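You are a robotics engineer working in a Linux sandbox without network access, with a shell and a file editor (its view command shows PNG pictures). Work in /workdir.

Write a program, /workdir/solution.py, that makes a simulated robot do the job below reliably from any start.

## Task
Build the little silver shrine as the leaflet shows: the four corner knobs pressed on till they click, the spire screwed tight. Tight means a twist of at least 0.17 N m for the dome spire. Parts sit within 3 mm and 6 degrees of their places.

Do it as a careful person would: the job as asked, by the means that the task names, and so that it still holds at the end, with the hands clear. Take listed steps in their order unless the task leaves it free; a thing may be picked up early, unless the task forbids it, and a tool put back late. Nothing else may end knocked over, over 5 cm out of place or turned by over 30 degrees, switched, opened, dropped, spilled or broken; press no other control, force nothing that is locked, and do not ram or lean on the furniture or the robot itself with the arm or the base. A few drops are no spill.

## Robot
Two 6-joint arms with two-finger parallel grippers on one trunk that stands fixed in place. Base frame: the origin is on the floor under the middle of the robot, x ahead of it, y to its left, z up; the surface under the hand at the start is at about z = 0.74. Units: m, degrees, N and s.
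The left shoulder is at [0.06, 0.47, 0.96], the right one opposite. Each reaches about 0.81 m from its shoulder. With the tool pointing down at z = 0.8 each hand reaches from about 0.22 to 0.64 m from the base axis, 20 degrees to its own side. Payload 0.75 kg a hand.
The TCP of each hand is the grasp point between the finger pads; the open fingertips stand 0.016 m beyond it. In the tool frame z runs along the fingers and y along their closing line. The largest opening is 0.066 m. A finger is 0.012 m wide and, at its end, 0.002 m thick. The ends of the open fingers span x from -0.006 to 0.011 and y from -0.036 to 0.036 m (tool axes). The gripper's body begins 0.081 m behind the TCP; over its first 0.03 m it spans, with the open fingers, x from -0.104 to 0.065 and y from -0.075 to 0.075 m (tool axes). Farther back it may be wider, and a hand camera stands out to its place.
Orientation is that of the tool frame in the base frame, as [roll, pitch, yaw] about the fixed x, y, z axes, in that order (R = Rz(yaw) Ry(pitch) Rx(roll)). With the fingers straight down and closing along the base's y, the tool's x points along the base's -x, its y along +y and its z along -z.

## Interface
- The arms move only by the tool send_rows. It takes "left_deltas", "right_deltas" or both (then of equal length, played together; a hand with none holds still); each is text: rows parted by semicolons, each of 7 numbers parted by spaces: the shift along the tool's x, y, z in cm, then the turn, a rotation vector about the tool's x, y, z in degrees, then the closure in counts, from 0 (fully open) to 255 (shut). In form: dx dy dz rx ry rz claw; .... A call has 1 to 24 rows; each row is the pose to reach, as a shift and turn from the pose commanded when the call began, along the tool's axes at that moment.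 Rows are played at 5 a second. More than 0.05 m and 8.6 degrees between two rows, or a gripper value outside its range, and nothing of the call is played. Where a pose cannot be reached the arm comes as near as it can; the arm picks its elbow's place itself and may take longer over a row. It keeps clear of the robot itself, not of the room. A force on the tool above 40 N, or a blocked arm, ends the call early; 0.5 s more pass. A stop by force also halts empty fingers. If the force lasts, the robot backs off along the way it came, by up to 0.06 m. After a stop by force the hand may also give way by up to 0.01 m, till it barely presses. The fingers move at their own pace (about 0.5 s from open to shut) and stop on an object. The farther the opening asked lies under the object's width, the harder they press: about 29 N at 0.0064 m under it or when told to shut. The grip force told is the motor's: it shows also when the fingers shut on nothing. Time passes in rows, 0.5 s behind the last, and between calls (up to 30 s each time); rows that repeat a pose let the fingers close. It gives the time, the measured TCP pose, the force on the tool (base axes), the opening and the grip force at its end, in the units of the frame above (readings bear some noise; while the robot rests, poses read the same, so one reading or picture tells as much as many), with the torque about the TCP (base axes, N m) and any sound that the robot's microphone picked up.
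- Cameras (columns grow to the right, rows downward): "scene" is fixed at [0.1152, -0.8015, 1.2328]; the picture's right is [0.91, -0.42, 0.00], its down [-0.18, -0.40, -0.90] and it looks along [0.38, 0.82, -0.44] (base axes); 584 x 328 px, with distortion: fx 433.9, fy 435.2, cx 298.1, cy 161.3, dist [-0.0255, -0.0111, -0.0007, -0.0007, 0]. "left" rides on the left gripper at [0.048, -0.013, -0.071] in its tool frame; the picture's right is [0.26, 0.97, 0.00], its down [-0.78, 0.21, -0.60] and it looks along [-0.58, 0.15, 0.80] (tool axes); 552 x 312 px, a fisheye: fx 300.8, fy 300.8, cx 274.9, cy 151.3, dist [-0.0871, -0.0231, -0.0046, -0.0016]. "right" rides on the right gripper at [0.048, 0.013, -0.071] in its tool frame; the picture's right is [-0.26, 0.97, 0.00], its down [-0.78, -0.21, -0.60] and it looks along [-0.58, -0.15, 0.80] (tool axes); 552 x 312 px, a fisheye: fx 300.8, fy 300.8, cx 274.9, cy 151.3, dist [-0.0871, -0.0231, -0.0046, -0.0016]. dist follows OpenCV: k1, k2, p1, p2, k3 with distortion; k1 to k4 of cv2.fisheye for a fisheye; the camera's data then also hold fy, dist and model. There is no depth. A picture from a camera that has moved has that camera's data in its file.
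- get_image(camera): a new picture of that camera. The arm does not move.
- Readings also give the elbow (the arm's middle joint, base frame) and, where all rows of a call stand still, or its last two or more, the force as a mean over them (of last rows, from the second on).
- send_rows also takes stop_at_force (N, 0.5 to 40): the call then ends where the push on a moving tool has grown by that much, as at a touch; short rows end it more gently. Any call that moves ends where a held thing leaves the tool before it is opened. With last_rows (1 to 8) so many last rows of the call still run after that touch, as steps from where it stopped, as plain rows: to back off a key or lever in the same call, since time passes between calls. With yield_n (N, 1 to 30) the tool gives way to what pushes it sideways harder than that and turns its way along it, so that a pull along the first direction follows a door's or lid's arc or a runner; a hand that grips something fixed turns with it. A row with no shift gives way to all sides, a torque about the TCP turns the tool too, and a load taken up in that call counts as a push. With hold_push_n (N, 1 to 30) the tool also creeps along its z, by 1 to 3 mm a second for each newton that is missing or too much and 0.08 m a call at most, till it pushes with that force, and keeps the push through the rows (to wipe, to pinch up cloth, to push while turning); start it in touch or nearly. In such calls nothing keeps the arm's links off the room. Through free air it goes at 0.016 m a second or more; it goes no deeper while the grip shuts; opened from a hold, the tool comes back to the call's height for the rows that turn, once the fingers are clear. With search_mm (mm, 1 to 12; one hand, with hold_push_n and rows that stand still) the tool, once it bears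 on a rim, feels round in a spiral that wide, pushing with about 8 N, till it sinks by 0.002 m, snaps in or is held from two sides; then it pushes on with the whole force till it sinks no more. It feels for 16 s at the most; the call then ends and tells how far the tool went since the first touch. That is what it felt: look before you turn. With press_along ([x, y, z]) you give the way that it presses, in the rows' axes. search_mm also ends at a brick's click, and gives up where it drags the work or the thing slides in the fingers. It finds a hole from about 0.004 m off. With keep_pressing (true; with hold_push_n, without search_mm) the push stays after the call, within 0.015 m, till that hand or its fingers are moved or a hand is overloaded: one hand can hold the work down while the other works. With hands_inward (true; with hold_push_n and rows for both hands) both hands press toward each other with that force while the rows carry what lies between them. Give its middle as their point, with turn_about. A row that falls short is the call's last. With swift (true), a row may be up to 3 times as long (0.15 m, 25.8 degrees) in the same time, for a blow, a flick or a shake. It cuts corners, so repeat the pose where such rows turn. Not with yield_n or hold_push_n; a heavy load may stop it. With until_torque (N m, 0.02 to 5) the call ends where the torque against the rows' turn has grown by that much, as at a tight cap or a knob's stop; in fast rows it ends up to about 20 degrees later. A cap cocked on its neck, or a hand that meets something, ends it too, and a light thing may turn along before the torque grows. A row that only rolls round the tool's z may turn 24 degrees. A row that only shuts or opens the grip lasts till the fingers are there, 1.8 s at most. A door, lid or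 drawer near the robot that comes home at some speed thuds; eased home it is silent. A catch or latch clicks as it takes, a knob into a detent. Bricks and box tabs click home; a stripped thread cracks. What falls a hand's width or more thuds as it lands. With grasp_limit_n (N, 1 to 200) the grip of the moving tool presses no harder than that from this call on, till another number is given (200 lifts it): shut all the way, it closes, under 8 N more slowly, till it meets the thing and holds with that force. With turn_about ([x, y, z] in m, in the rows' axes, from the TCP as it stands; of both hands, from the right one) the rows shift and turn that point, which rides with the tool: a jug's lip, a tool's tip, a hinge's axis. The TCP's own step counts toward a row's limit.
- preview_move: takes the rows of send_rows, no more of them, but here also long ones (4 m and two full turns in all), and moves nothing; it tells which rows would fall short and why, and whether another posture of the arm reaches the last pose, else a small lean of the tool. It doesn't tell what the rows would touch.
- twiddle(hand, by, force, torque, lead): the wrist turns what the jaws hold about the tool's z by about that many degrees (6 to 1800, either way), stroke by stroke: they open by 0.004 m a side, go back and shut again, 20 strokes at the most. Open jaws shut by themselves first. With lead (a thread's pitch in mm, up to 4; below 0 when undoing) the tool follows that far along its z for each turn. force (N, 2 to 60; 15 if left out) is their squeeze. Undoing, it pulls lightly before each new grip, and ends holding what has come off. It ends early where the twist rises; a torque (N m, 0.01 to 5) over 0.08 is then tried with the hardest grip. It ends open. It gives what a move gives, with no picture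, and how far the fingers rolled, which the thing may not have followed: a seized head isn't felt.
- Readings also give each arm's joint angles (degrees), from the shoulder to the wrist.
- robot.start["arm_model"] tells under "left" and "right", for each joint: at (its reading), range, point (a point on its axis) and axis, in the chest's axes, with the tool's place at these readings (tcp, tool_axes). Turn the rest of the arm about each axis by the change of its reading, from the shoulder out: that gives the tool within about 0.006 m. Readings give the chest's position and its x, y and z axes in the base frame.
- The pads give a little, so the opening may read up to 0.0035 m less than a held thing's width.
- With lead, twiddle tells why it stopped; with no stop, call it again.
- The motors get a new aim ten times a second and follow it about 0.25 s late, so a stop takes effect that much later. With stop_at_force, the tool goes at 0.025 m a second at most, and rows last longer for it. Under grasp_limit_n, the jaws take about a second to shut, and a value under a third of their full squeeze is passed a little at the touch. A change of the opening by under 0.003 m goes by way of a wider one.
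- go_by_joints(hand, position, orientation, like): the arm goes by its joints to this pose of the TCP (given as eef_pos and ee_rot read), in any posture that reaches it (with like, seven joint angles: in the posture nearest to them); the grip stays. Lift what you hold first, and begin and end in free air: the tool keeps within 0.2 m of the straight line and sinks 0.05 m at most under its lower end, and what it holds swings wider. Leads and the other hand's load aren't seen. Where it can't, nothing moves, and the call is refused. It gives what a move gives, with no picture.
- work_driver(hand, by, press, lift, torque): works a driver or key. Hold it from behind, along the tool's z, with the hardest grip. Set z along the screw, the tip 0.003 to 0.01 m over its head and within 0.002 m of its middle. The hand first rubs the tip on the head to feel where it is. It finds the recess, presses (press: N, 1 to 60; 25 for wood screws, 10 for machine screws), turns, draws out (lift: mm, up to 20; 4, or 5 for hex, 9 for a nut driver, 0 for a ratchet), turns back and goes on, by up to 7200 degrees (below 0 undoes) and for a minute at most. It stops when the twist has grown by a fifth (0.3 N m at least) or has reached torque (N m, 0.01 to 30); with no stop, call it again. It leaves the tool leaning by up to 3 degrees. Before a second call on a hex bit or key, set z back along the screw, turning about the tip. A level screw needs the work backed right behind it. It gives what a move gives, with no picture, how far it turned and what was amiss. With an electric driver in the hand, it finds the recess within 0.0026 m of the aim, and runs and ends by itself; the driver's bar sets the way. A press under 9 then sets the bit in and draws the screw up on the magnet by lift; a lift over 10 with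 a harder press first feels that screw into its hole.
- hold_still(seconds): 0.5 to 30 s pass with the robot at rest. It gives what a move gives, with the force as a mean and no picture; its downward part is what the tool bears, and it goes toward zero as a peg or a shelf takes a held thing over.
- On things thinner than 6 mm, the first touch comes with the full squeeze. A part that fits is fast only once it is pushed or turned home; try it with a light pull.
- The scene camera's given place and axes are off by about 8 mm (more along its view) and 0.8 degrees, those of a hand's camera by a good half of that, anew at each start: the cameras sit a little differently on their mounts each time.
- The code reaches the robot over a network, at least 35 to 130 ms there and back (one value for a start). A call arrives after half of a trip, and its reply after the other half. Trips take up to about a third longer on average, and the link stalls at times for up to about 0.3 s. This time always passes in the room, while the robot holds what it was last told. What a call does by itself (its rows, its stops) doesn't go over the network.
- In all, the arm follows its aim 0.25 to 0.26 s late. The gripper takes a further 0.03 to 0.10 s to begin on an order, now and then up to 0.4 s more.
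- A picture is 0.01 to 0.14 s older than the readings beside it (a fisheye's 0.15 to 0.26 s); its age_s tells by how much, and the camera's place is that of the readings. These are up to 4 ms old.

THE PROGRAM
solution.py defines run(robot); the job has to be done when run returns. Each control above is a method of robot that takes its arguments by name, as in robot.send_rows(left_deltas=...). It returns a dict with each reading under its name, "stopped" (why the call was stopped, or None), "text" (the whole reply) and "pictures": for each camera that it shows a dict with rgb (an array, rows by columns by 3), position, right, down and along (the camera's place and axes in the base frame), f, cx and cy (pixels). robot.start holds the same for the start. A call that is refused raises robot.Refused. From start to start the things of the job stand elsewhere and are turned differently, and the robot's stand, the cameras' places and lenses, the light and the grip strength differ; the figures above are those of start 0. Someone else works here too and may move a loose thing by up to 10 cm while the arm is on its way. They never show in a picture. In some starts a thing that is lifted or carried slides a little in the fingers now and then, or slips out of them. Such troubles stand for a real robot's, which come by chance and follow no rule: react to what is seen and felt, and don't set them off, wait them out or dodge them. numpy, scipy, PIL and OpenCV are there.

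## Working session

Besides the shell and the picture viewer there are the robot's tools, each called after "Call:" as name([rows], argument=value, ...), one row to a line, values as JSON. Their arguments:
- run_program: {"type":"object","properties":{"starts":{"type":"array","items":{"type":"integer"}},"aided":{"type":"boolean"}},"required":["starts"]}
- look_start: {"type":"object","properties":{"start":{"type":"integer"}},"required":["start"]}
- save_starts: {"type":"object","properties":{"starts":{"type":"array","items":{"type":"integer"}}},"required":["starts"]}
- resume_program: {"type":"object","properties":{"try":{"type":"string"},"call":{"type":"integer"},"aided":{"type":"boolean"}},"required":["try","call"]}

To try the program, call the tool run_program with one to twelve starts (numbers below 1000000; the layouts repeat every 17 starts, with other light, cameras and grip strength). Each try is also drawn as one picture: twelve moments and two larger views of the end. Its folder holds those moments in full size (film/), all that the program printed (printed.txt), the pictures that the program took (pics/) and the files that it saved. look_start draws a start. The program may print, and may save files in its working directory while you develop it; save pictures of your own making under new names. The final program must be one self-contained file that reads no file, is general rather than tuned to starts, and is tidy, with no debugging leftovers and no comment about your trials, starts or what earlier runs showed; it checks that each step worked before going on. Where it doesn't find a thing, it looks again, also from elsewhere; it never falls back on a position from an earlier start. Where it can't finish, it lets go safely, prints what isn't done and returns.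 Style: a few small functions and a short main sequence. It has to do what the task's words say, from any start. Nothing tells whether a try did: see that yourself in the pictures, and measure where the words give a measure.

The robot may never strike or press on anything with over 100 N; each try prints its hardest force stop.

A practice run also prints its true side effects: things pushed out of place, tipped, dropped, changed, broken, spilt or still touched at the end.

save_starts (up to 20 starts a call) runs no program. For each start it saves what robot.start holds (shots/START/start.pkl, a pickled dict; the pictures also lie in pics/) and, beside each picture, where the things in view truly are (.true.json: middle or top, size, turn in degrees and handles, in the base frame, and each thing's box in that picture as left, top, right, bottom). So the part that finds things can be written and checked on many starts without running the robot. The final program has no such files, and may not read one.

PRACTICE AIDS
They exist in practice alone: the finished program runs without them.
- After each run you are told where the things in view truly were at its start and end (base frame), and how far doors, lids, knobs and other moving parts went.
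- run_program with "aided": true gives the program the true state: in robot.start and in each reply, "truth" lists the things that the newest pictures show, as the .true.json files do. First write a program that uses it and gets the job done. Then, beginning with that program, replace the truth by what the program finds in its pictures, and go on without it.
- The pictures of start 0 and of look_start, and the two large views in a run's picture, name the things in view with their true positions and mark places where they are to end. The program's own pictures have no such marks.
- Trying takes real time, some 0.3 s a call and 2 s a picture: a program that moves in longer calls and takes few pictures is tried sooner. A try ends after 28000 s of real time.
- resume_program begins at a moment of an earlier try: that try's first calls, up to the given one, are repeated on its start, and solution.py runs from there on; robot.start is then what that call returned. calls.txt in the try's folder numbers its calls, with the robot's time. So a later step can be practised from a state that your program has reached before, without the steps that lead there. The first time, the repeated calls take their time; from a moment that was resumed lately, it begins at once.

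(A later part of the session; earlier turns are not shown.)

Call:
run_program(starts=[100,112,113,114,115,116,117,118,119,123,124,127])

```text
start 100: the program ran to its end; ended at 1454 s after 1046 calls; force stops 0; side effects: none; picture: runs/028_start100/film.png
truly, at the start (base frame, m): shrine plinth middle [0.536, -0.203, 0.771], turned 13.0 degrees; lotus seat middle [0.316, 0.04, 0.762], turned -115.0 degrees; arched panel middle [0.565, -0.34, 0.796], turned -90.0 degrees; side railing middle [0.58, -0.435, 0.775], turned -90.0 degrees; side railing middle [0.59, -0.085, 0.775], turned -90.0 degrees; shrine pillar middle [0.375, -0.34, 0.81], turned -90.0 degrees; shrine pillar middle [0.375, -0.4, 0.81], turned -90.0 degrees; shrine pillar middle [0.445, -0.34, 0.81], turned -90.0 degrees; shrine pillar middle [0.445, -0.4, 0.81], turned -90.0 degrees; shrine roof middle [0.5, -0.011, 0.787], turned -80.0 degrees; fluted dome middle [0.385, 0.005, 0.771], turned -90.0 degrees; corner knob middle [0.313, -0.278, 0.765], turned 49.0 degrees; corner knob middle [0.532, -0.411, 0.765], turned 79.0 degrees; corner knob middle [0.34, -0.351, 0.765], turned 141.0 degrees; corner knob middle [0.424, -0.565, 0.753], turned 96.0 degrees; dome spire middle [0.418, 0.141, 0.765], turned -145.0 degrees
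truly, at the end (base frame, m): shrine plinth middle [0.464, -0.208, 0.771], turned 17.0 degrees; arched panel middle [0.45, -0.162, 0.82], turned -163.0 degrees; side railing middle [0.414, -0.215, 0.799], turned -73.0 degrees; shrine pillar middle [0.406, -0.178, 0.834], turned -134.0 degrees; shrine pillar middle [0.496, -0.151, 0.834], turned 93.0 degrees; shrine roof middle [0.462, -0.2, 0.911], turned -164.0 degrees; fluted dome middle [0.462, -0.2, 0.915], turned -88.0 degrees; corner knob middle [0.406, -0.178, 0.895], turned -24.0 degrees; corner knob middle [0.496, -0.151, 0.895], turned -38.0 degrees; corner knob middle [0.518, -0.221, 0.895], turned -92.0 degrees; corner knob middle [0.427, -0.249, 0.895], turned 160.0 degrees; dome spire middle [0.462, -0.2, 0.959], turned -86.0 degrees; green work board middle [0.465, -0.2, 0.753], turned -90.0 degrees
Trouble: the right arm was stopped: stopped in row 4 (right hand): the held thing left the tool; the commanded pose is now the measured one
The shrine is built; the spire bore a twist of 0.29 N m.

start 112: the program ran to its end; ended at 1092 s after 774 calls; force stops 0; side effects: none; picture: runs/028_start112/film.png
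truly, at the start (base frame, m): shrine plinth middle [0.349, -0.182, 0.771], turned 102.0 degrees; lotus seat middle [0.57, -0.203, 0.762], turned -160.0 degrees; arched panel middle [0.515, -0.29, 0.796], turned -90.0 degrees; side railing middle [0.53, -0.385, 0.775], turned -90.0 degrees; side railing middle [0.54, -0.035, 0.775], turned -90.0 degrees; shrine pillar middle [0.325, -0.29, 0.81], turned -90.0 degrees; shrine pillar middle [0.325, -0.35, 0.81], turned -90.0 degrees; shrine pillar middle [0.395, -0.29, 0.81], turned -90.0 degrees; shrine pillar middle [0.395, -0.35, 0.81], turned -90.0 degrees; shrine roof middle [0.356, 0.094, 0.787], turned -17.0 degrees; fluted dome middle [0.389, -0.028, 0.771], turned 169.0 degrees; corner knob middle [0.441, -0.437, 0.765], turned -117.0 degrees; corner knob middle [0.397, -0.406, 0.765], turned 102.0 degrees; corner knob middle [0.424, -0.51, 0.753], turned 178.0 degrees; corner knob middle [0.464, -0.141, 0.765], turned 173.0 degrees; dome spire middle [0.298, -0.065, 0.777], turned 69.0 degrees
truly, at the end (base frame, m): shrine plinth middle [0.349, -0.182, 0.771], turned 102.0 degrees; lotus seat middle [0.344, -0.183, 0.786], turned 121.0 degrees; arched panel middle [0.301, -0.192, 0.82], turned -79.0 degrees; side railing middle [0.33, -0.134, 0.799], turned -168.0 degrees; side railing middle [0.35, -0.232, 0.799], turned 11.0 degrees; shrine pillar middle [0.367, -0.13, 0.834], turned 146.0 degrees; shrine pillar middle [0.294, -0.145, 0.834], turned -154.0 degrees; shrine pillar middle [0.313, -0.237, 0.834], turned -79.0 degrees; shrine pillar middle [0.386, -0.222, 0.834], turned 25.0 degrees; shrine roof middle [0.34, -0.184, 0.911], turned -80.0 degrees; fluted dome middle [0.34, -0.183, 0.915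], turned 90.0 degrees; corner knob middle [0.367, -0.13, 0.895], turned 147.0 degrees; corner knob middle [0.294, -0.145, 0.895], turned 52.0 degrees; corner knob middle [0.386, -0.222, 0.895], turned -37.0 degrees; corner knob middle [0.313, -0.237, 0.895], turned -163.0 degrees; dome spire middle [0.34, -0.184, 0.959], turned 3.0 degrees
The shrine is built; the spire bore a twist of 0.25 N m.

start 113: the program ran to its end; ended at 1369 s after 963 calls; force stops 0; side effects: none; picture: runs/028_start113/film.png
truly, at the start (base frame, m): shrine plinth middle [0.382, -0.146, 0.771], turned -173.0 degrees; lotus seat middle [0.402, -0.024, 0.762], turned 177.0 degrees; arched panel middle [0.515, -0.29, 0.796], turned -90.0 degrees; side railing middle [0.53, -0.385, 0.775], turned -90.0 degrees; side railing middle [0.54, -0.035, 0.775], turned -90.0 degrees; shrine pillar middle [0.325, -0.29, 0.81], turned -90.0 degrees; shrine pillar middle [0.325, -0.35, 0.81], turned -90.0 degrees; shrine pillar middle [0.395, -0.29, 0.81], turned -90.0 degrees; shrine pillar middle [0.395, -0.35, 0.81], turned -90.0 degrees; shrine roof middle [0.532, 0.079, 0.787], turned -3.0 degrees; fluted dome middle [0.279, 0.2, 0.759], turned -167.0 degrees; corner knob middle [0.456, -0.391, 0.765], turned -23.0 degrees; corner knob middle [0.467, -0.28, 0.765], turned -135.0 degrees; corner knob middle [0.272, -0.325, 0.765], turned -160.0 degrees; corner knob middle [0.292, -0.383, 0.765], turned -58.0 degrees; dome spire middle [0.26, -0.126, 0.777], turned 115.0 degrees
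truly, at the end (base frame, m): shrine plinth middle [0.382, -0.146, 0.771], turned -173.0 degrees; lotus seat middle [0.382, -0.151, 0.786], turned -132.0 degrees; arched panel middle [0.387, -0.195, 0.82], turned -174.0 degrees; side railing middle [0.432, -0.149, 0.799], turned -83.0 degrees; side railing middle [0.333, -0.161, 0.799], turned 97.0 degrees; shrine pillar middle [0.426, -0.113, 0.834], turned 126.0 degrees; shrine pillar middle [0.34, -0.197, 0.834], turned -70.0 degrees; shrine pillar middle [0.332, -0.123, 0.834], turned -143.0 degrees; shrine pillar middle [0.434, -0.187, 0.834], turned 51.0 degrees; shrine roof middle [0.383, -0.155, 0.911], turned 5.0 degrees; fluted dome middle [0.383, -0.155, 0.915], turned -131.0 degrees; corner knob middle [0.426, -0.113, 0.895], turned -152.0 degrees; corner knob middle [0.332, -0.123, 0.895], turned -127.0 degrees; corner knob middle [0.34, -0.197, 0.895], turned -124.0 degrees; corner knob middle [0.434, -0.187, 0.895], turned 67.0 degrees; dome spire middle [0.383, -0.155, 0.959], turned -16.0 degrees
The shrine is built; the spire bore a twist of 0.23 N m.

start 114: the program ran to its end; ended at 1358 s after 944 calls; force stops 0; side effects: none; picture: runs/028_start114/film.png
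truly, at the start (base frame, m): shrine plinth middle [0.442, -0.147, 0.771], turned -13.0 degrees; lotus seat middle [0.412, -0.022, 0.762], turned -7.0 degrees; arched panel middle [0.565, -0.29, 0.796], turned -90.0 degrees; side railing middle [0.58, -0.385, 0.775], turned -90.0 degrees; side railing middle [0.59, -0.035, 0.775], turned -90.0 degrees; shrine pillar middle [0.375, -0.29, 0.81], turned -90.0 degrees; shrine pillar middle [0.375, -0.35, 0.81], turned -90.0 degrees; shrine pillar middle [0.445, -0.29, 0.81], turned -90.0 degrees; shrine pillar middle [0.445, -0.35, 0.81], turned -90.0 degrees; shrine roof middle [0.449, 0.082, 0.787], turned 4.0 degrees; fluted dome middle [0.439, 0.208, 0.759], turned 62.0 degrees; corner knob middle [0.605, -0.243, 0.765], turned 104.0 degrees; corner knob middle [0.296, -0.238, 0.753], turned -47.0 degrees; corner knob middle [0.351, -0.255, 0.765], turned -119.0 degrees; corner knob middle [0.359, -0.516, 0.753], turned 164.0 degrees; dome spire middle [0.332, 0.123, 0.777], turned 159.0 degrees
truly, at the end (base frame, m): shrine plinth middle [0.442, -0.147, 0.771], turned -13.0 degrees; lotus seat middle [0.443, -0.142, 0.786], turned 10.0 degrees; arched panel middle [0.453, -0.099, 0.82], turned 167.0 degrees; side railing middle [0.396, -0.127, 0.799], turned -103.0 degrees; side railing middle [0.493, -0.149, 0.799], turned -103.0 degrees; shrine pillar middle [0.499, -0.113, 0.834], turned 62.0 degrees; shrine pillar middle [0.39, -0.163, 0.834], turned -73.0 degrees; shrine pillar middle [0.481, -0.185, 0.834], turned 1.0 degrees; shrine pillar middle [0.407, -0.091, 0.834], turned -149.0 degrees; shrine roof middle [0.444, -0.138, 0.911], turned -14.0 degrees; fluted dome middle [0.444, -0.138, 0.915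], turned -102.0 degrees; corner knob middle [0.39, -0.163, 0.895], turned -29.0 degrees; corner knob middle [0.407, -0.091, 0.895], turned -101.0 degrees; dome spire middle [0.444, -0.138, 0.959], turned -126.0 degrees
The shrine is built; the spire bore a twist of 0.23 N m.

start 115: the program ran to its end; ended at 1312 s after 934 calls; force stops 0; side effects: none; picture: runs/028_start115/film.png
truly, at the start (base frame, m): shrine plinth middle [0.421, -0.166, 0.771], turned 86.0 degrees; lotus seat middle [0.434, -0.02, 0.762], turned 162.0 degrees; arched panel middle [0.515, -0.29, 0.796], turned -90.0 degrees; side railing middle [0.53, -0.385, 0.775], turned -90.0 degrees; side railing middle [0.54, -0.035, 0.775], turned -90.0 degrees; shrine pillar middle [0.325, -0.29, 0.81], turned -90.0 degrees; shrine pillar middle [0.325, -0.35, 0.81], turned -90.0 degrees; shrine pillar middle [0.395, -0.29, 0.81], turned -90.0 degrees; shrine pillar middle [0.395, -0.35, 0.81], turned -90.0 degrees; shrine roof middle [0.475, 0.085, 0.787], turned -90.0 degrees; fluted dome middle [0.347, 0.195, 0.765], turned 174.0 degrees; corner knob middle [0.236, -0.442, 0.753], turned 114.0 degrees; corner knob middle [0.545, -0.211, 0.765], turned -84.0 degrees; corner knob middle [0.297, -0.387, 0.765], turned 38.0 degrees; dome spire middle [0.369, 0.097, 0.777], turned 25.0 degrees; green work board middle [0.415, -0.15, 0.753], turned -90.0 degrees
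truly, at the end (base frame, m): shrine plinth middle [0.421, -0.166, 0.771], turned 86.0 degrees; lotus seat middle [0.416, -0.165, 0.786], turned 127.0 degrees; arched panel middle [0.372, -0.162, 0.82], turned -94.0 degrees; side railing middle [0.408, -0.215, 0.799], turned -5.0 degrees; shrine pillar middle [0.379, -0.115, 0.834], turned 176.0 degrees; shrine pillar middle [0.372, -0.209, 0.834], turned -65.0 degrees; shrine pillar middle [0.453, -0.121, 0.834], turned 132.0 degrees; shrine pillar middle [0.446, -0.215, 0.834], turned 12.0 degrees; shrine roof middle [0.413, -0.165, 0.911], turned -95.0 degrees; fluted dome middle [0.413, -0.166, 0.915], turned -128.0 degrees; corner knob middle [0.372, -0.209, 0.895], turned 155.0 degrees; corner knob middle [0.445, -0.215, 0.895], turned 14.0 degrees; corner knob middle [0.379, -0.115, 0.895], turned 134.0 degrees; corner knob middle [0.453, -0.121, 0.895], turned -85.0 degrees; dome spire middle [0.413, -0.165, 0.959], turned 11.0 degrees; blue work t-shirt middle [0.599, 0.29, 0.79]
The shrine is built; the spire bore a twist of 0.23 N m.

start 116: the program ran to its end; ended at 1750 s after 1207 calls; force stops 0; side effects: none; picture: runs/028_start116/film.png
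truly, at the start (base frame, m): shrine plinth middle [0.48, -0.18, 0.771], turned -78.0 degrees; lotus seat middle [0.352, -0.253, 0.762], turned -54.0 degrees; arched panel middle [0.565, -0.34, 0.796], turned -90.0 degrees; side railing middle [0.58, -0.435, 0.775], turned -90.0 degrees; side railing middle [0.59, -0.085, 0.775], turned -90.0 degrees; shrine pillar middle [0.375, -0.34, 0.81], turned -90.0 degrees; shrine pillar middle [0.375, -0.4, 0.81], turned -90.0 degrees; shrine pillar middle [0.445, -0.34, 0.81], turned -90.0 degrees; shrine pillar middle [0.445, -0.4, 0.81], turned -90.0 degrees; shrine roof middle [0.525, 0.035, 0.787], turned -90.0 degrees; fluted dome middle [0.354, 0.155, 0.759], turned -136.0 degrees; corner knob middle [0.476, -0.358, 0.765], turned 79.0 degrees; corner knob middle [0.324, -0.403, 0.765], turned -18.0 degrees; corner knob middle [0.652, -0.344, 0.747], turned -4.0 degrees; corner knob middle [0.288, -0.43, 0.753], turned 131.0 degrees; dome spire middle [0.452, 0.191, 0.75], turned 33.0 degrees
truly, at the end (base frame, m): shrine plinth middle [0.48, -0.18, 0.771], turned -78.0 degrees; side railing middle [0.479, -0.129, 0.799], turned -169.0 degrees; side railing middle [0.499, -0.227, 0.799], turned -169.0 degrees; shrine pillar middle [0.534, -0.217, 0.834], turned 27.0 degrees; shrine pillar middle [0.443, -0.14, 0.834], turned -139.0 degrees; shrine roof middle [0.488, -0.179, 0.911], turned -79.0 degrees; fluted dome middle [0.488, -0.18, 0.915], turned -109.0 degrees; corner knob middle [0.534, -0.217, 0.895], turned -149.0 degrees; corner knob middle [0.462, -0.232, 0.895], turned 151.0 degrees; corner knob middle [0.443, -0.14, 0.895], turned 99.0 degrees; dome spire middle [0.488, -0.179, 0.959], turned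 -65.0 degrees; green work board middle [0.465, -0.2, 0.753], turned -90.0 degrees
The shrine is built; the spire bore a twist of 0.25 N m.

start 117: the program ran to its end; ended at 1201 s after 891 calls; force stops 0; side effects: none; picture: runs/028_start117/film.png
truly, at the start (base frame, m): shrine plinth middle [0.536, -0.203, 0.771], turned 13.0 degrees; lotus seat middle [0.316, 0.04, 0.762], turned -115.0 degrees; arched panel middle [0.565, -0.34, 0.796], turned -90.0 degrees; side railing middle [0.58, -0.435, 0.775], turned -90.0 degrees; side railing middle [0.59, -0.085, 0.775], turned -90.0 degrees; shrine pillar middle [0.375, -0.34, 0.81], turned -90.0 degrees; shrine pillar middle [0.375, -0.4, 0.81], turned -90.0 degrees; shrine pillar middle [0.445, -0.34, 0.81], turned -90.0 degrees; shrine pillar middle [0.445, -0.4, 0.81], turned -90.0 degrees; shrine roof middle [0.5, -0.011, 0.787], turned -80.0 degrees; fluted dome middle [0.385, 0.005, 0.771], turned -90.0 degrees; corner knob middle [0.313, -0.278, 0.765], turned 49.0 degrees; corner knob middle [0.532, -0.411, 0.765], turned 79.0 degrees; corner knob middle [0.34, -0.351, 0.765], turned 141.0 degrees; corner knob middle [0.424, -0.565, 0.753], turned 96.0 degrees; dome spire middle [0.418, 0.141, 0.765], turned -145.0 degrees
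truly, at the end (base frame, m): shrine plinth middle [0.465, -0.208, 0.771], turned 13.0 degrees; lotus seat middle [0.464, -0.204, 0.786], turned -72.0 degrees; arched panel middle [0.455, -0.16, 0.82], turned -167.0 degrees; side railing middle [0.415, -0.21, 0.799], turned -77.0 degrees; shrine pillar middle [0.409, -0.174, 0.834], turned -136.0 degrees; shrine pillar middle [0.425, -0.246, 0.834], turned -79.0 degrees; shrine pillar middle [0.501, -0.153, 0.834], turned 86.0 degrees; shrine roof middle [0.463, -0.2, 0.911], turned -168.0 degrees; fluted dome middle [0.464, -0.2, 0.915], turned -93.0 degrees; corner knob middle [0.425, -0.246, 0.895], turned 1.0 degrees; corner knob middle [0.501, -0.153, 0.895], turned -45.0 degrees; corner knob middle [0.409, -0.174, 0.895], turned 111.0 degrees; corner knob middle [0.517, -0.226, 0.895], turned -117.0 degrees; dome spire middle [0.463, -0.2, 0.959], turned -74.0 degrees; green work board middle [0.465, -0.2, 0.753], turned -90.0 degrees
The shrine is built; the spire bore a twist of 0.27 N m.

start 118: the program ran to its end; ended at 1291 s after 923 calls; force stops 0; side effects: none; picture: runs/028_start118/film.png
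truly, at the start (base frame, m): shrine plinth middle [0.407, -0.162, 0.771], turned 136.0 degrees; lotus seat middle [0.298, -0.344, 0.759], turned 2.0 degrees; arched panel middle [0.565, -0.34, 0.796], turned -90.0 degrees; side railing middle [0.58, -0.435, 0.775], turned -90.0 degrees; side railing middle [0.59, -0.085, 0.775], turned -90.0 degrees; shrine pillar middle [0.375, -0.34, 0.81], turned -90.0 degrees; shrine pillar middle [0.375, -0.4, 0.81], turned -90.0 degrees; shrine pillar middle [0.445, -0.34, 0.81], turned -90.0 degrees; shrine pillar middle [0.445, -0.4, 0.81], turned -90.0 degrees; shrine roof middle [0.541, 0.027, 0.787], turned 15.0 degrees; fluted dome middle [0.411, -0.005, 0.771], turned -177.0 degrees; corner knob middle [0.295, -0.401, 0.753], turned 180.0 degrees; corner knob middle [0.521, -0.35, 0.765], turned -109.0 degrees; corner knob middle [0.528, -0.316, 0.765], turned -100.0 degrees; corner knob middle [0.535, -0.24, 0.765], turned -88.0 degrees; dome spire middle [0.291, 0.111, 0.765], turned -178.0 degrees
truly, at the end (base frame, m): shrine plinth middle [0.407, -0.161, 0.771], turned 136.0 degrees; arched panel middle [0.373, -0.196, 0.82], turned 136.0 degrees; side railing middle [0.437, -0.203, 0.799], turned -135.0 degrees; side railing middle [0.365, -0.132, 0.799], turned 46.0 degrees; shrine pillar middle [0.341, -0.161, 0.834], turned -120.0 degrees; shrine pillar middle [0.46, -0.174, 0.834], turned 62.0 degrees; shrine pillar middle [0.408, -0.227, 0.834], turned 1.0 degrees; shrine roof middle [0.401, -0.169, 0.911], turned -45.0 degrees; fluted dome middle [0.4, -0.169, 0.915], turned 142.0 degrees; corner knob middle [0.341, -0.161, 0.895], turned -179.0 degrees; corner knob middle [0.46, -0.174, 0.895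], turned 18.0 degrees; corner knob middle [0.393, -0.108, 0.895], turned 168.0 degrees; corner knob middle [0.408, -0.227, 0.895], turned 48.0 degrees; dome spire middle [0.401, -0.169, 0.959], turned 138.0 degrees; green work board middle [0.465, -0.2, 0.753], turned -90.0 degrees
The shrine is built; the spire bore a twist of 0.26 N m.

start 119: the program ran to its end; ended at 1514 s after 999 calls; force stops 0; side effects: none; picture: runs/028_start119/film.png
truly, at the start (base frame, m): shrine plinth middle [0.388, -0.174, 0.771], turned 116.0 degrees; lotus seat middle [0.438, 0.074, 0.762], turned -141.0 degrees; arched panel middle [0.565, -0.29, 0.796], turned -90.0 degrees; side railing middle [0.58, -0.385, 0.775], turned -90.0 degrees; side railing middle [0.59, -0.035, 0.775], turned -90.0 degrees; shrine pillar middle [0.375, -0.29, 0.81], turned -90.0 degrees; shrine pillar middle [0.375, -0.35, 0.81], turned -90.0 degrees; shrine pillar middle [0.445, -0.29, 0.81], turned -90.0 degrees; shrine pillar middle [0.445, -0.35, 0.81], turned -90.0 degrees; shrine roof middle [0.577, 0.077, 0.787], turned -91.0 degrees; fluted dome middle [0.314, 0.109, 0.771], turned -149.0 degrees; corner knob middle [0.477, -0.357, 0.765], turned -80.0 degrees; corner knob middle [0.411, -0.315, 0.765], turned -46.0 degrees; corner knob middle [0.439, -0.383, 0.765], turned 126.0 degrees; corner knob middle [0.596, -0.282, 0.765], turned -18.0 degrees; dome spire middle [0.443, -0.042, 0.777], turned -155.0 degrees
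truly, at the end (base frame, m): shrine plinth middle [0.388, -0.174, 0.771], turned 116.0 degrees; lotus seat middle [0.384, -0.177, 0.786], turned -39.0 degrees; arched panel middle [0.344, -0.196, 0.82], turned -64.0 degrees; side railing middle [0.403, -0.223, 0.799], turned -154.0 degrees; side railing middle [0.358, -0.133, 0.799], turned 27.0 degrees; shrine pillar middle [0.393, -0.119, 0.834], turned 147.0 degrees; shrine pillar middle [0.367, -0.236, 0.834], turned -20.0 degrees; shrine pillar middle [0.326, -0.152, 0.834], turned -155.0 degrees; shrine roof middle [0.381, -0.178, 0.911], turned -64.0 degrees; fluted dome middle [0.38, -0.178, 0.915], turned -138.0 degrees; corner knob middle [0.393, -0.119, 0.895], turned -175.0 degrees; corner knob middle [0.367, -0.236, 0.895], turned 85.0 degrees; corner knob middle [0.434, -0.204, 0.895], turned -149.0 degrees; corner knob middle [0.326, -0.152, 0.895], turned -22.0 degrees; dome spire middle [0.381, -0.178, 0.959], turned 122.0 degrees
Trouble: the side railing is not where it was
Trouble: the roof is not where it was
The shrine is built; the spire bore a twist of 0.27 N m.

start 123: the program ran to its end; ended at 1367 s after 951 calls; force stops 0; side effects: none; picture: runs/028_start123/film.png
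truly, at the start (base frame, m): shrine plinth middle [0.452, -0.143, 0.771], turned -90.0 degrees; lotus seat middle [0.275, -0.176, 0.762], turned -151.0 degrees; arched panel middle [0.515, -0.34, 0.796], turned -90.0 degrees; side railing middle [0.53, -0.435, 0.775], turned -90.0 degrees; side railing middle [0.54, -0.085, 0.775], turned -90.0 degrees; shrine pillar middle [0.325, -0.34, 0.81], turned -90.0 degrees; shrine pillar middle [0.325, -0.4, 0.81], turned -90.0 degrees; shrine pillar middle [0.395, -0.34, 0.81], turned -90.0 degrees; shrine pillar middle [0.395, -0.4, 0.81], turned -90.0 degrees; shrine roof middle [0.475, 0.035, 0.787], turned -90.0 degrees; fluted dome middle [0.347, 0.072, 0.771], turned 117.0 degrees; corner knob middle [0.585, -0.42, 0.753], turned 41.0 degrees; corner knob middle [0.499, -0.27, 0.765], turned -44.0 degrees; corner knob middle [0.364, -0.539, 0.748], turned -180.0 degrees; corner knob middle [0.354, -0.201, 0.765], turned -71.0 degrees; dome spire middle [0.313, 0.14, 0.765], turned 103.0 degrees
truly, at the end (base frame, m): shrine plinth middle [0.452, -0.143, 0.771], turned -90.0 degrees; lotus seat middle [0.457, -0.143, 0.786], turned -151.0 degrees; arched panel middle [0.501, -0.143, 0.82], turned -90.0 degrees; side railing middle [0.461, -0.093, 0.799], turned 180.0 degrees; side railing middle [0.461, -0.193, 0.799], turned 0.0 degrees; shrine pillar middle [0.424, -0.19, 0.834], turned -78.0 degrees; shrine pillar middle [0.499, -0.096, 0.834], turned 134.0 degrees; shrine pillar middle [0.498, -0.19, 0.834], turned 15.0 degrees; shrine pillar middle [0.425, -0.096, 0.834], turned -151.0 degrees; shrine roof middle [0.462, -0.143, 0.911], turned -91.0 degrees; fluted dome middle [0.462, -0.144, 0.915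], turned 102.0 degrees; corner knob middle [0.498, -0.19, 0.895], turned 162.0 degrees; corner knob middle [0.499, -0.096, 0.895], turned -135.0 degrees; corner knob middle [0.424, -0.19, 0.895], turned -61.0 degrees; corner knob middle [0.425, -0.096, 0.895], turned 63.0 degrees; dome spire middle [0.462, -0.143, 0.959], turned 71.0 degrees
The shrine is built; the spire bore a twist of 0.26 N m.

start 124: the program ran to its end; ended at 1328 s after 949 calls; force stops 0; side effects: none; picture: runs/028_start124/film.png
truly, at the start (base frame, m): shrine plinth middle [0.391, -0.183, 0.771], turned 2.0 degrees; lotus seat middle [0.582, -0.179, 0.759], turned 178.0 degrees; arched panel middle [0.515, -0.29, 0.796], turned -90.0 degrees; side railing middle [0.53, -0.385, 0.775], turned -90.0 degrees; side railing middle [0.54, -0.035, 0.775], turned -90.0 degrees; shrine pillar middle [0.325, -0.29, 0.81], turned -90.0 degrees; shrine pillar middle [0.325, -0.35, 0.81], turned -90.0 degrees; shrine pillar middle [0.395, -0.29, 0.81], turned -90.0 degrees; shrine pillar middle [0.395, -0.35, 0.81], turned -90.0 degrees; shrine roof middle [0.344, 0.192, 0.784], turned -52.0 degrees; fluted dome middle [0.316, 0.034, 0.771], turned 170.0 degrees; corner knob middle [0.265, -0.318, 0.765], turned -105.0 degrees; corner knob middle [0.592, -0.349, 0.748], turned 110.0 degrees; corner knob middle [0.263, -0.235, 0.765], turned 2.0 degrees; corner knob middle [0.325, -0.483, 0.753], turned 19.0 degrees; dome spire middle [0.278, -0.083, 0.777], turned 40.0 degrees
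truly, at the end (base frame, m): shrine plinth middle [0.391, -0.183, 0.771], turned 2.0 degrees; lotus seat middle [0.391, -0.178, 0.786], turned -59.0 degrees; arched panel middle [0.39, -0.134, 0.82], turned -179.0 degrees; side railing middle [0.342, -0.175, 0.799], turned -88.0 degrees; side railing middle [0.441, -0.172, 0.799], turned -89.0 degrees; shrine pillar middle [0.343, -0.138, 0.834], turned -149.0 degrees; shrine pillar middle [0.345, -0.212, 0.834], turned -74.0 degrees; shrine pillar middle [0.437, -0.135, 0.834], turned 76.0 degrees; shrine pillar middle [0.439, -0.21, 0.834], turned 31.0 degrees; shrine roof middle [0.391, -0.174, 0.911], turned -180.0 degrees; fluted dome middle [0.391, -0.174, 0.915], turned 155.0 degrees; corner knob middle [0.437, -0.135, 0.895], turned 120.0 degrees; corner knob middle [0.345, -0.212, 0.895], turned -177.0 degrees; corner knob middle [0.343, -0.138, 0.895], turned 78.0 degrees; dome spire middle [0.391, -0.174, 0.959], turned 36.0 degrees; green work board middle [0.415, -0.15, 0.753], turned -90.0 degrees
The shrine is built; the spire bore a twist of 0.22 N m.

start 127: the program ran to its end; ended at 1331 s after 931 calls; force stops 0; side effects: none; picture: runs/028_start127/film.png
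truly, at the start (base frame, m): shrine plinth middle [0.386, -0.15, 0.771], turned -90.0 degrees; arched panel middle [0.515, -0.29, 0.796], turned -90.0 degrees; side railing middle [0.53, -0.385, 0.775], turned -90.0 degrees; side railing middle [0.54, -0.035, 0.775], turned -90.0 degrees; shrine pillar middle [0.325, -0.29, 0.81], turned -90.0 degrees; shrine pillar middle [0.325, -0.35, 0.81], turned -90.0 degrees; shrine pillar middle [0.395, -0.29, 0.81], turned -90.0 degrees; shrine pillar middle [0.395, -0.35, 0.81], turned -90.0 degrees; shrine roof middle [0.454, 0.062, 0.787], turned -4.0 degrees; fluted dome middle [0.265, 0.134, 0.771], turned -109.0 degrees; corner knob middle [0.486, -0.24, 0.765], turned -83.0 degrees; corner knob middle [0.57, -0.395, 0.765], turned 85.0 degrees; corner knob middle [0.266, -0.439, 0.765], turned -119.0 degrees; dome spire middle [0.572, 0.063, 0.777], turned 88.0 degrees; green work board middle [0.415, -0.15, 0.753], turned -90.0 degrees; blue work t-shirt middle [0.599, 0.291, 0.79]
truly, at the end (base frame, m): shrine plinth middle [0.386, -0.15, 0.771], turned -90.0 degrees; lotus seat middle [0.391, -0.15, 0.786], turned -108.0 degrees; arched panel middle [0.435, -0.15, 0.82], turned -90.0 degrees; side railing middle [0.395, -0.2, 0.799], turned 180.0 degrees; side railing middle [0.395, -0.1, 0.799], turned 179.0 degrees; shrine pillar middle [0.432, -0.197, 0.834], turned -1.0 degrees; shrine pillar middle [0.359, -0.103, 0.834], turned -165.0 degrees; shrine pillar middle [0.433, -0.103, 0.834], turned 147.0 degrees; shrine pillar middle [0.358, -0.197, 0.834], turned -59.0 degrees; shrine roof middle [0.395, -0.15, 0.911], turned -91.0 degrees; fluted dome middle [0.395, -0.15, 0.915], turned -168.0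 degrees; corner knob middle [0.358, -0.197, 0.895], turned -6.0 degrees; corner knob middle [0.433, -0.103, 0.895], turned -112.0 degrees; corner knob middle [0.432, -0.197, 0.895], turned -56.0 degrees; corner knob middle [0.359, -0.103, 0.895], turned 179.0 degrees; dome spire middle [0.395, -0.15, 0.959], turned 56.0 degrees
The shrine is built; the spire bore a twist of 0.27 N m.
```

```bash
cd /workdir && ls runs/028_start114/film | tail -4 && cat > z7.py <<'E'
import glob,cv2,numpy as np
ims=[]
for d in sorted(glob.glob('runs/028_start*')):
    f=sorted(glob.glob(d+'/film/*.png'))[-1];i=cv2.imread(f);h,w=i.shape[:2]
    i=cv2.resize(i[int(.2*h):int(.95*h),int(.3*w):int(.78*w)],(420,370),interpolation=cv2.INTER_CUBIC);cv2.putText(i,d[-3:]+' '+f.split('/')[-1],(3,16),0,.55,(0,0,255),2);ims.append(i)
cv2.imwrite('v/end028.png',np.vstack([np.hstack(ims[k:k+4]) for k in (0,4,8)]))
E
python3 z7.py; for s in 100 119; do ls runs/028_start$s/pics | grep png | sort -n | tail -n +28 | tr '\n' ' ' | sed 's/\.png//g; s/_right/r/g; s/_left/l/g'; echo; done; for s in 114 116 124; do ls runs/028_start$s/pics | grep png | sort -n | tail -n 16 | tr '\n' ' ' | sed 's/\.png//g; s/_right/r/g; s/_left/l/g'; echo; done; cmp solution.py runs/028_start127/solution.py && echo same
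```

```text
08_855s.png
09_1005s.png
10_1177s.png
11_1358s.png
119r 123r 126r 129r 133r 136r 139r 143r 146r 149r 153r 156r 161l 164l 167l 171l 174l 177l 180l 184l 190r 211r 214r 227r 230r 232r 251r 254r 270r 274r 276r 291r 295r 310r 315r 317r 336r 340r 356r 359r 361r 377r 381r 394r 398r 401r 417r 421r 438r 442r 444r 463r 466r 482r 485r 487r 503r 507r 519r 522r 524r 540r 543r 546r 563r 568r 570r 584r 587r 601r 605r 607r 620r 623r 641r 644r 646r 661r 664r 680r 683r 685r 701r 705r 708r 721r 724r 726r 739r 743r 753r 757r 759r 788r 792l 806l 809l 821r 824r 841r 844r 846r 858r 863r 866r 959r 962r 980r 983r 1003r 1006r 1029r 1032r 1051r 1054r 
116r 121r 123r 142r 147r 150r 163r 166r 168r 188r 192r 199r 202r 206r 209r 212r 215r 219r 222r 225r 228r 232r 235r 239l 243l 246l 249l 252l 255l 259l 262l 268r 282r 286r 288r 308r 311r 325r 328r 330r 346r 349r 364r 368r 370r 385r 388r 402r 406r 408r 425r 428r 441r 445r 447r 461r 464r 482r 485r 487r 504r 508l 515r 519r 522r 525r 528r 531r 534r 537r 540r 543r 546r 550r 554l 557l 560l 563l 566l 569l 572l 575l 579l 592l 597l 608r 611r 626r 629r 631r 644r 647r 660r 664r 666r 680r 684r 698r 702r 704r 720r 724r 738r 743r 745r 760r 763r 780r 785r 787r 804r 807r 815r 819r 821r 847r 850r 864r 868r 870r 883r 888r 891r 
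754l 765r 770r 781r 785r 787r 811r 814r 817r 821r 836r 842r 844r 859r 864r 867r 
953r 956r 958r 973r 978r 981r 1104r 1107r 1124r 1127r 1149r 1152r 1171r 1174r 1195r 1198r 
726r 741r 745r 757r 760r 762r 784r 788r 791r 794r 805r 808r 810r 826r 831r 835r 
same
```

View /workdir/v/end028.png

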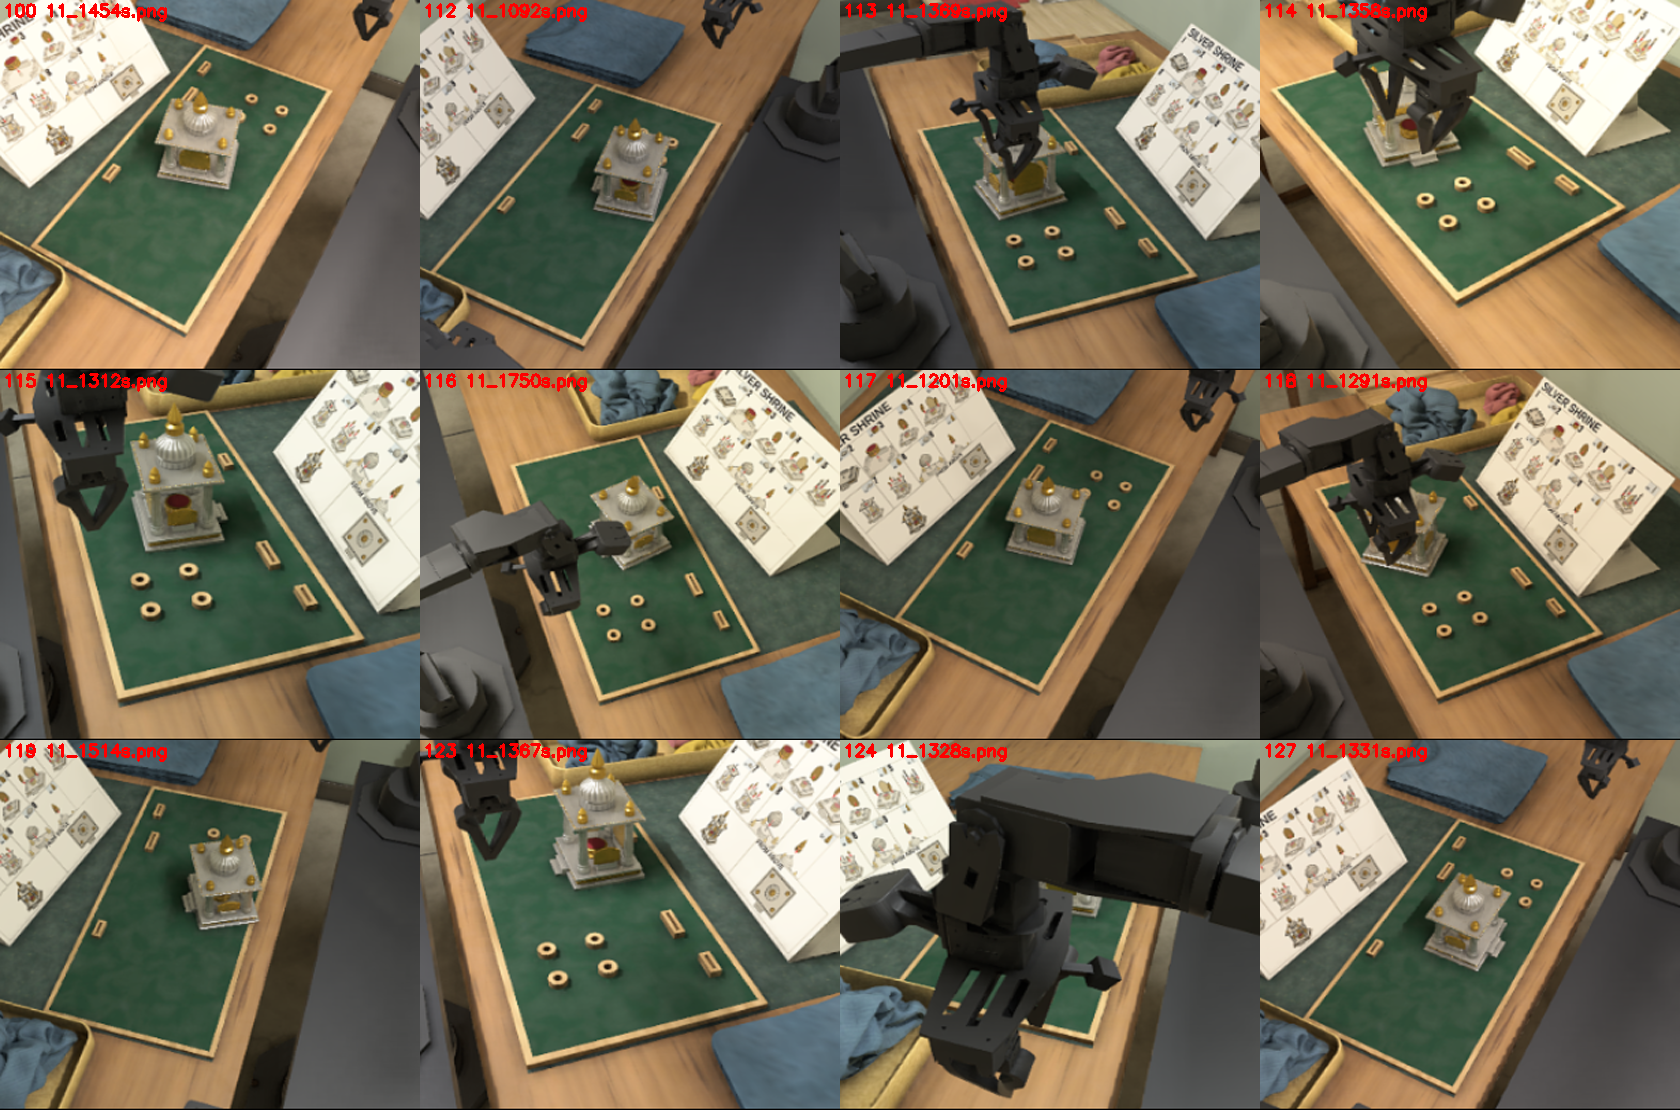

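```bash
cd /workdir && cat > z8.py <<'E'
import glob,cv2,numpy as np
F=[sorted(glob.glob('runs/028_start114/film/*.png'))[-2]]+glob.glob('runs/028_start114/pics/859_*.png')+glob.glob('runs/028_start114/pics/867_*.png')
F+=[sorted(glob.glob('runs/028_start124/film/*.png'))[-2]]+glob.glob('runs/028_start124/pics/826_*.png')+glob.glob('runs/028_start124/pics/835_*.png')
F+=[sorted(glob.glob('runs/028_start116/film/*.png'))[-2]]+glob.glob('runs/028_start119/pics/199_*.png')+glob.glob('runs/028_start119/pics/508_*.png')
P=sorted(glob.glob('runs/028_start100/pics/*.png'),key=lambda f:int(f.split('/')[-1].split('_')[0]));print([p.split('/')[-1] for p in P[22:30]])
F+=[P[26],P[27]]+glob.glob('runs/028_start100/pics/190_*.png')
ims=[]
for f in F:
    i=cv2.resize(cv2.imread(f),(552,312));cv2.putText(i,f[14:],(3,16),0,.55,(0,0,255),2);ims.append(i)
cv2.imwrite('v/chk028.png',np.vstack([np.hstack(ims[k:k+3]) for k in range(0,12,3)]))
E
python3 z8.py; grep -n "open(\|pickle\|imwrite\|truth\|start [0-9]" solution.py | head; grep -n "print(" solution.py; head -22 solution.py
```

```text
['078_left.png', '081_left.png', '086_left.png', '090_left.png', '096_right.png', '119_right.png', '123_right.png', '126_right.png']
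1947:        print("Not done:", ", ".join(missing))
1949:        print(f"The shrine is built; the spire bore a twist of {bench.most_twist:.2f} N m.")
1960:            print("Trouble:", trouble)
"""Builds the little silver shrine with two arms, guided by the hand cameras."""
from collections import namedtuple
from contextlib import suppress
from itertools import chain
from math import acos, atan2, cos, hypot, sin

import cv2
import numpy as np
from scipy.optimize import least_squares
from scipy.spatial import ConvexHull, cKDTree
from scipy.spatial.distance import cdist
from scipy.spatial.transform import Rotation

MM = 1e-3
DEG = np.pi / 180
X, Y, Z = np.eye(3)
TRAY_TOP = 0.752
TABLE_TOP = 0.740


class Trouble(Exception):
    """A step did not work."""
```

View /workdir/v/chk028.png

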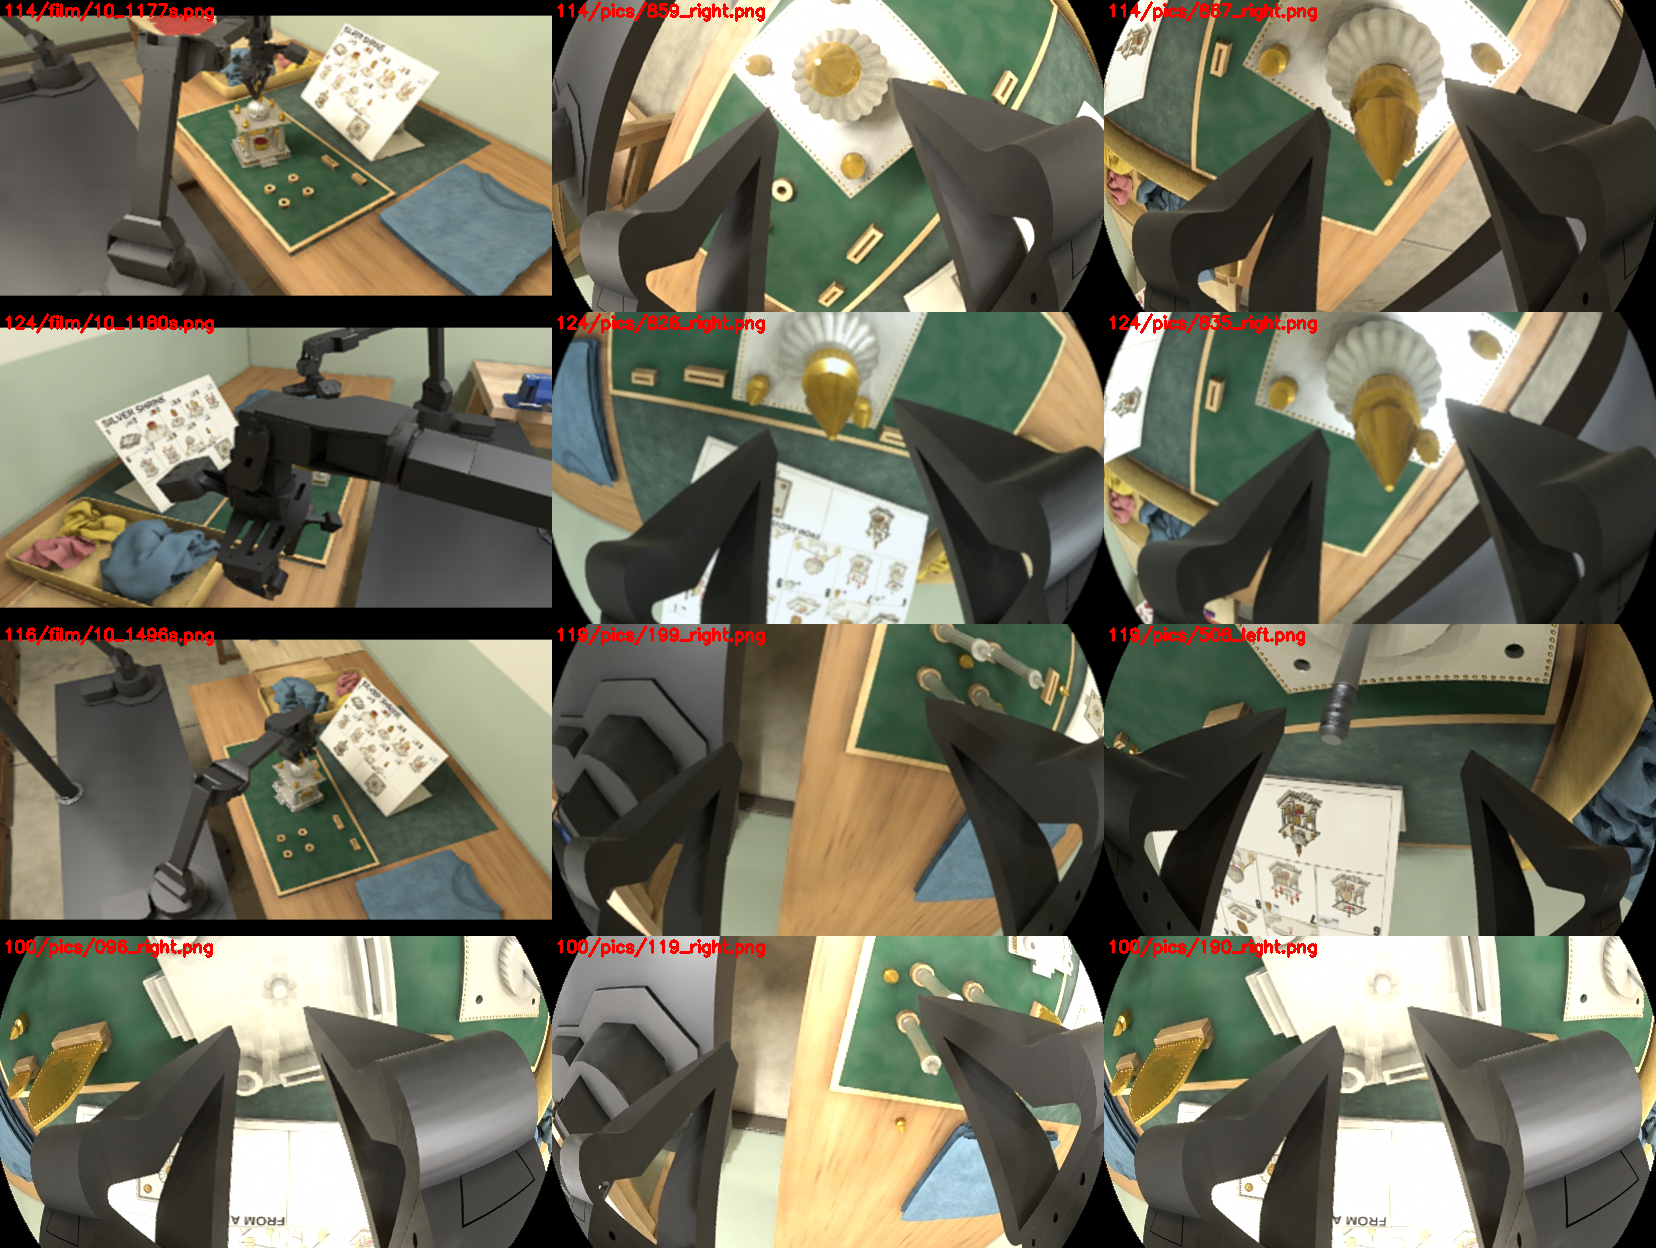

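```bash
cd /workdir && for d in runs/028_start*; do echo -n "${d##*start}: "; ls $d/pics | grep png | sort -n | tail -n 14 | tr '\n' ' ' | sed 's/\.png//g; s/_right/r/g; s/_left/l/g'; echo "| last call $(tail -1 $d/calls.txt | cut -d' ' -f1)"; done; cmp solution.py runs/028_start100/solution.py && echo "solution.py is the tested file"
```

```text
100: 846r 858r 863r 866r 959r 962r 980r 983r 1003r 1006r 1029r 1032r 1051r 1054r | last call 1046
112: 598r 611r 614r 623r 626r 628r 653r 657r 671r 674r 676r 686r 691r 695r | last call 774
113: 776r 792r 795r 797r 820r 823r 827r 830r 847r 851r 853r 865r 870r 874r | last call 963
114: 770r 781r 785r 787r 811r 814r 817r 821r 836r 842r 844r 859r 864r 867r | last call 944
115: 686l 689l 702r 713r 716r 718r 741r 745r 757r 761r 763r 777r 782r 785r | last call 934
116: 958r 973r 978r 981r 1104r 1107r 1124r 1127r 1149r 1152r 1171r 1174r 1195r 1198r | last call 1207
117: 720r 723r 726r 731l 746l 749l 761r 764r 781r 784r 786r 799r 805r 808r | last call 891
118: 708r 712r 714r 740r 745l 761l 764l 775r 789r 792r 794r 809r 814r 817r | last call 923
119: 787r 804r 807r 815r 819r 821r 847r 850r 864r 868r 870r 883r 888r 891r | last call 999
123: 745r 758r 761r 772r 777r 779r 801r 804r 822r 826r 828r 840r 845r 848r | last call 951
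124: 745r 757r 760r 762r 784r 788r 791r 794r 805r 808r 810r 826r 831r 835r | last call 949
127: 706r 709r 711r 722r 727r 730r 858r 862r 884r 887r 908r 911r 931r 934r | last call 931
solution.py is the tested file
```

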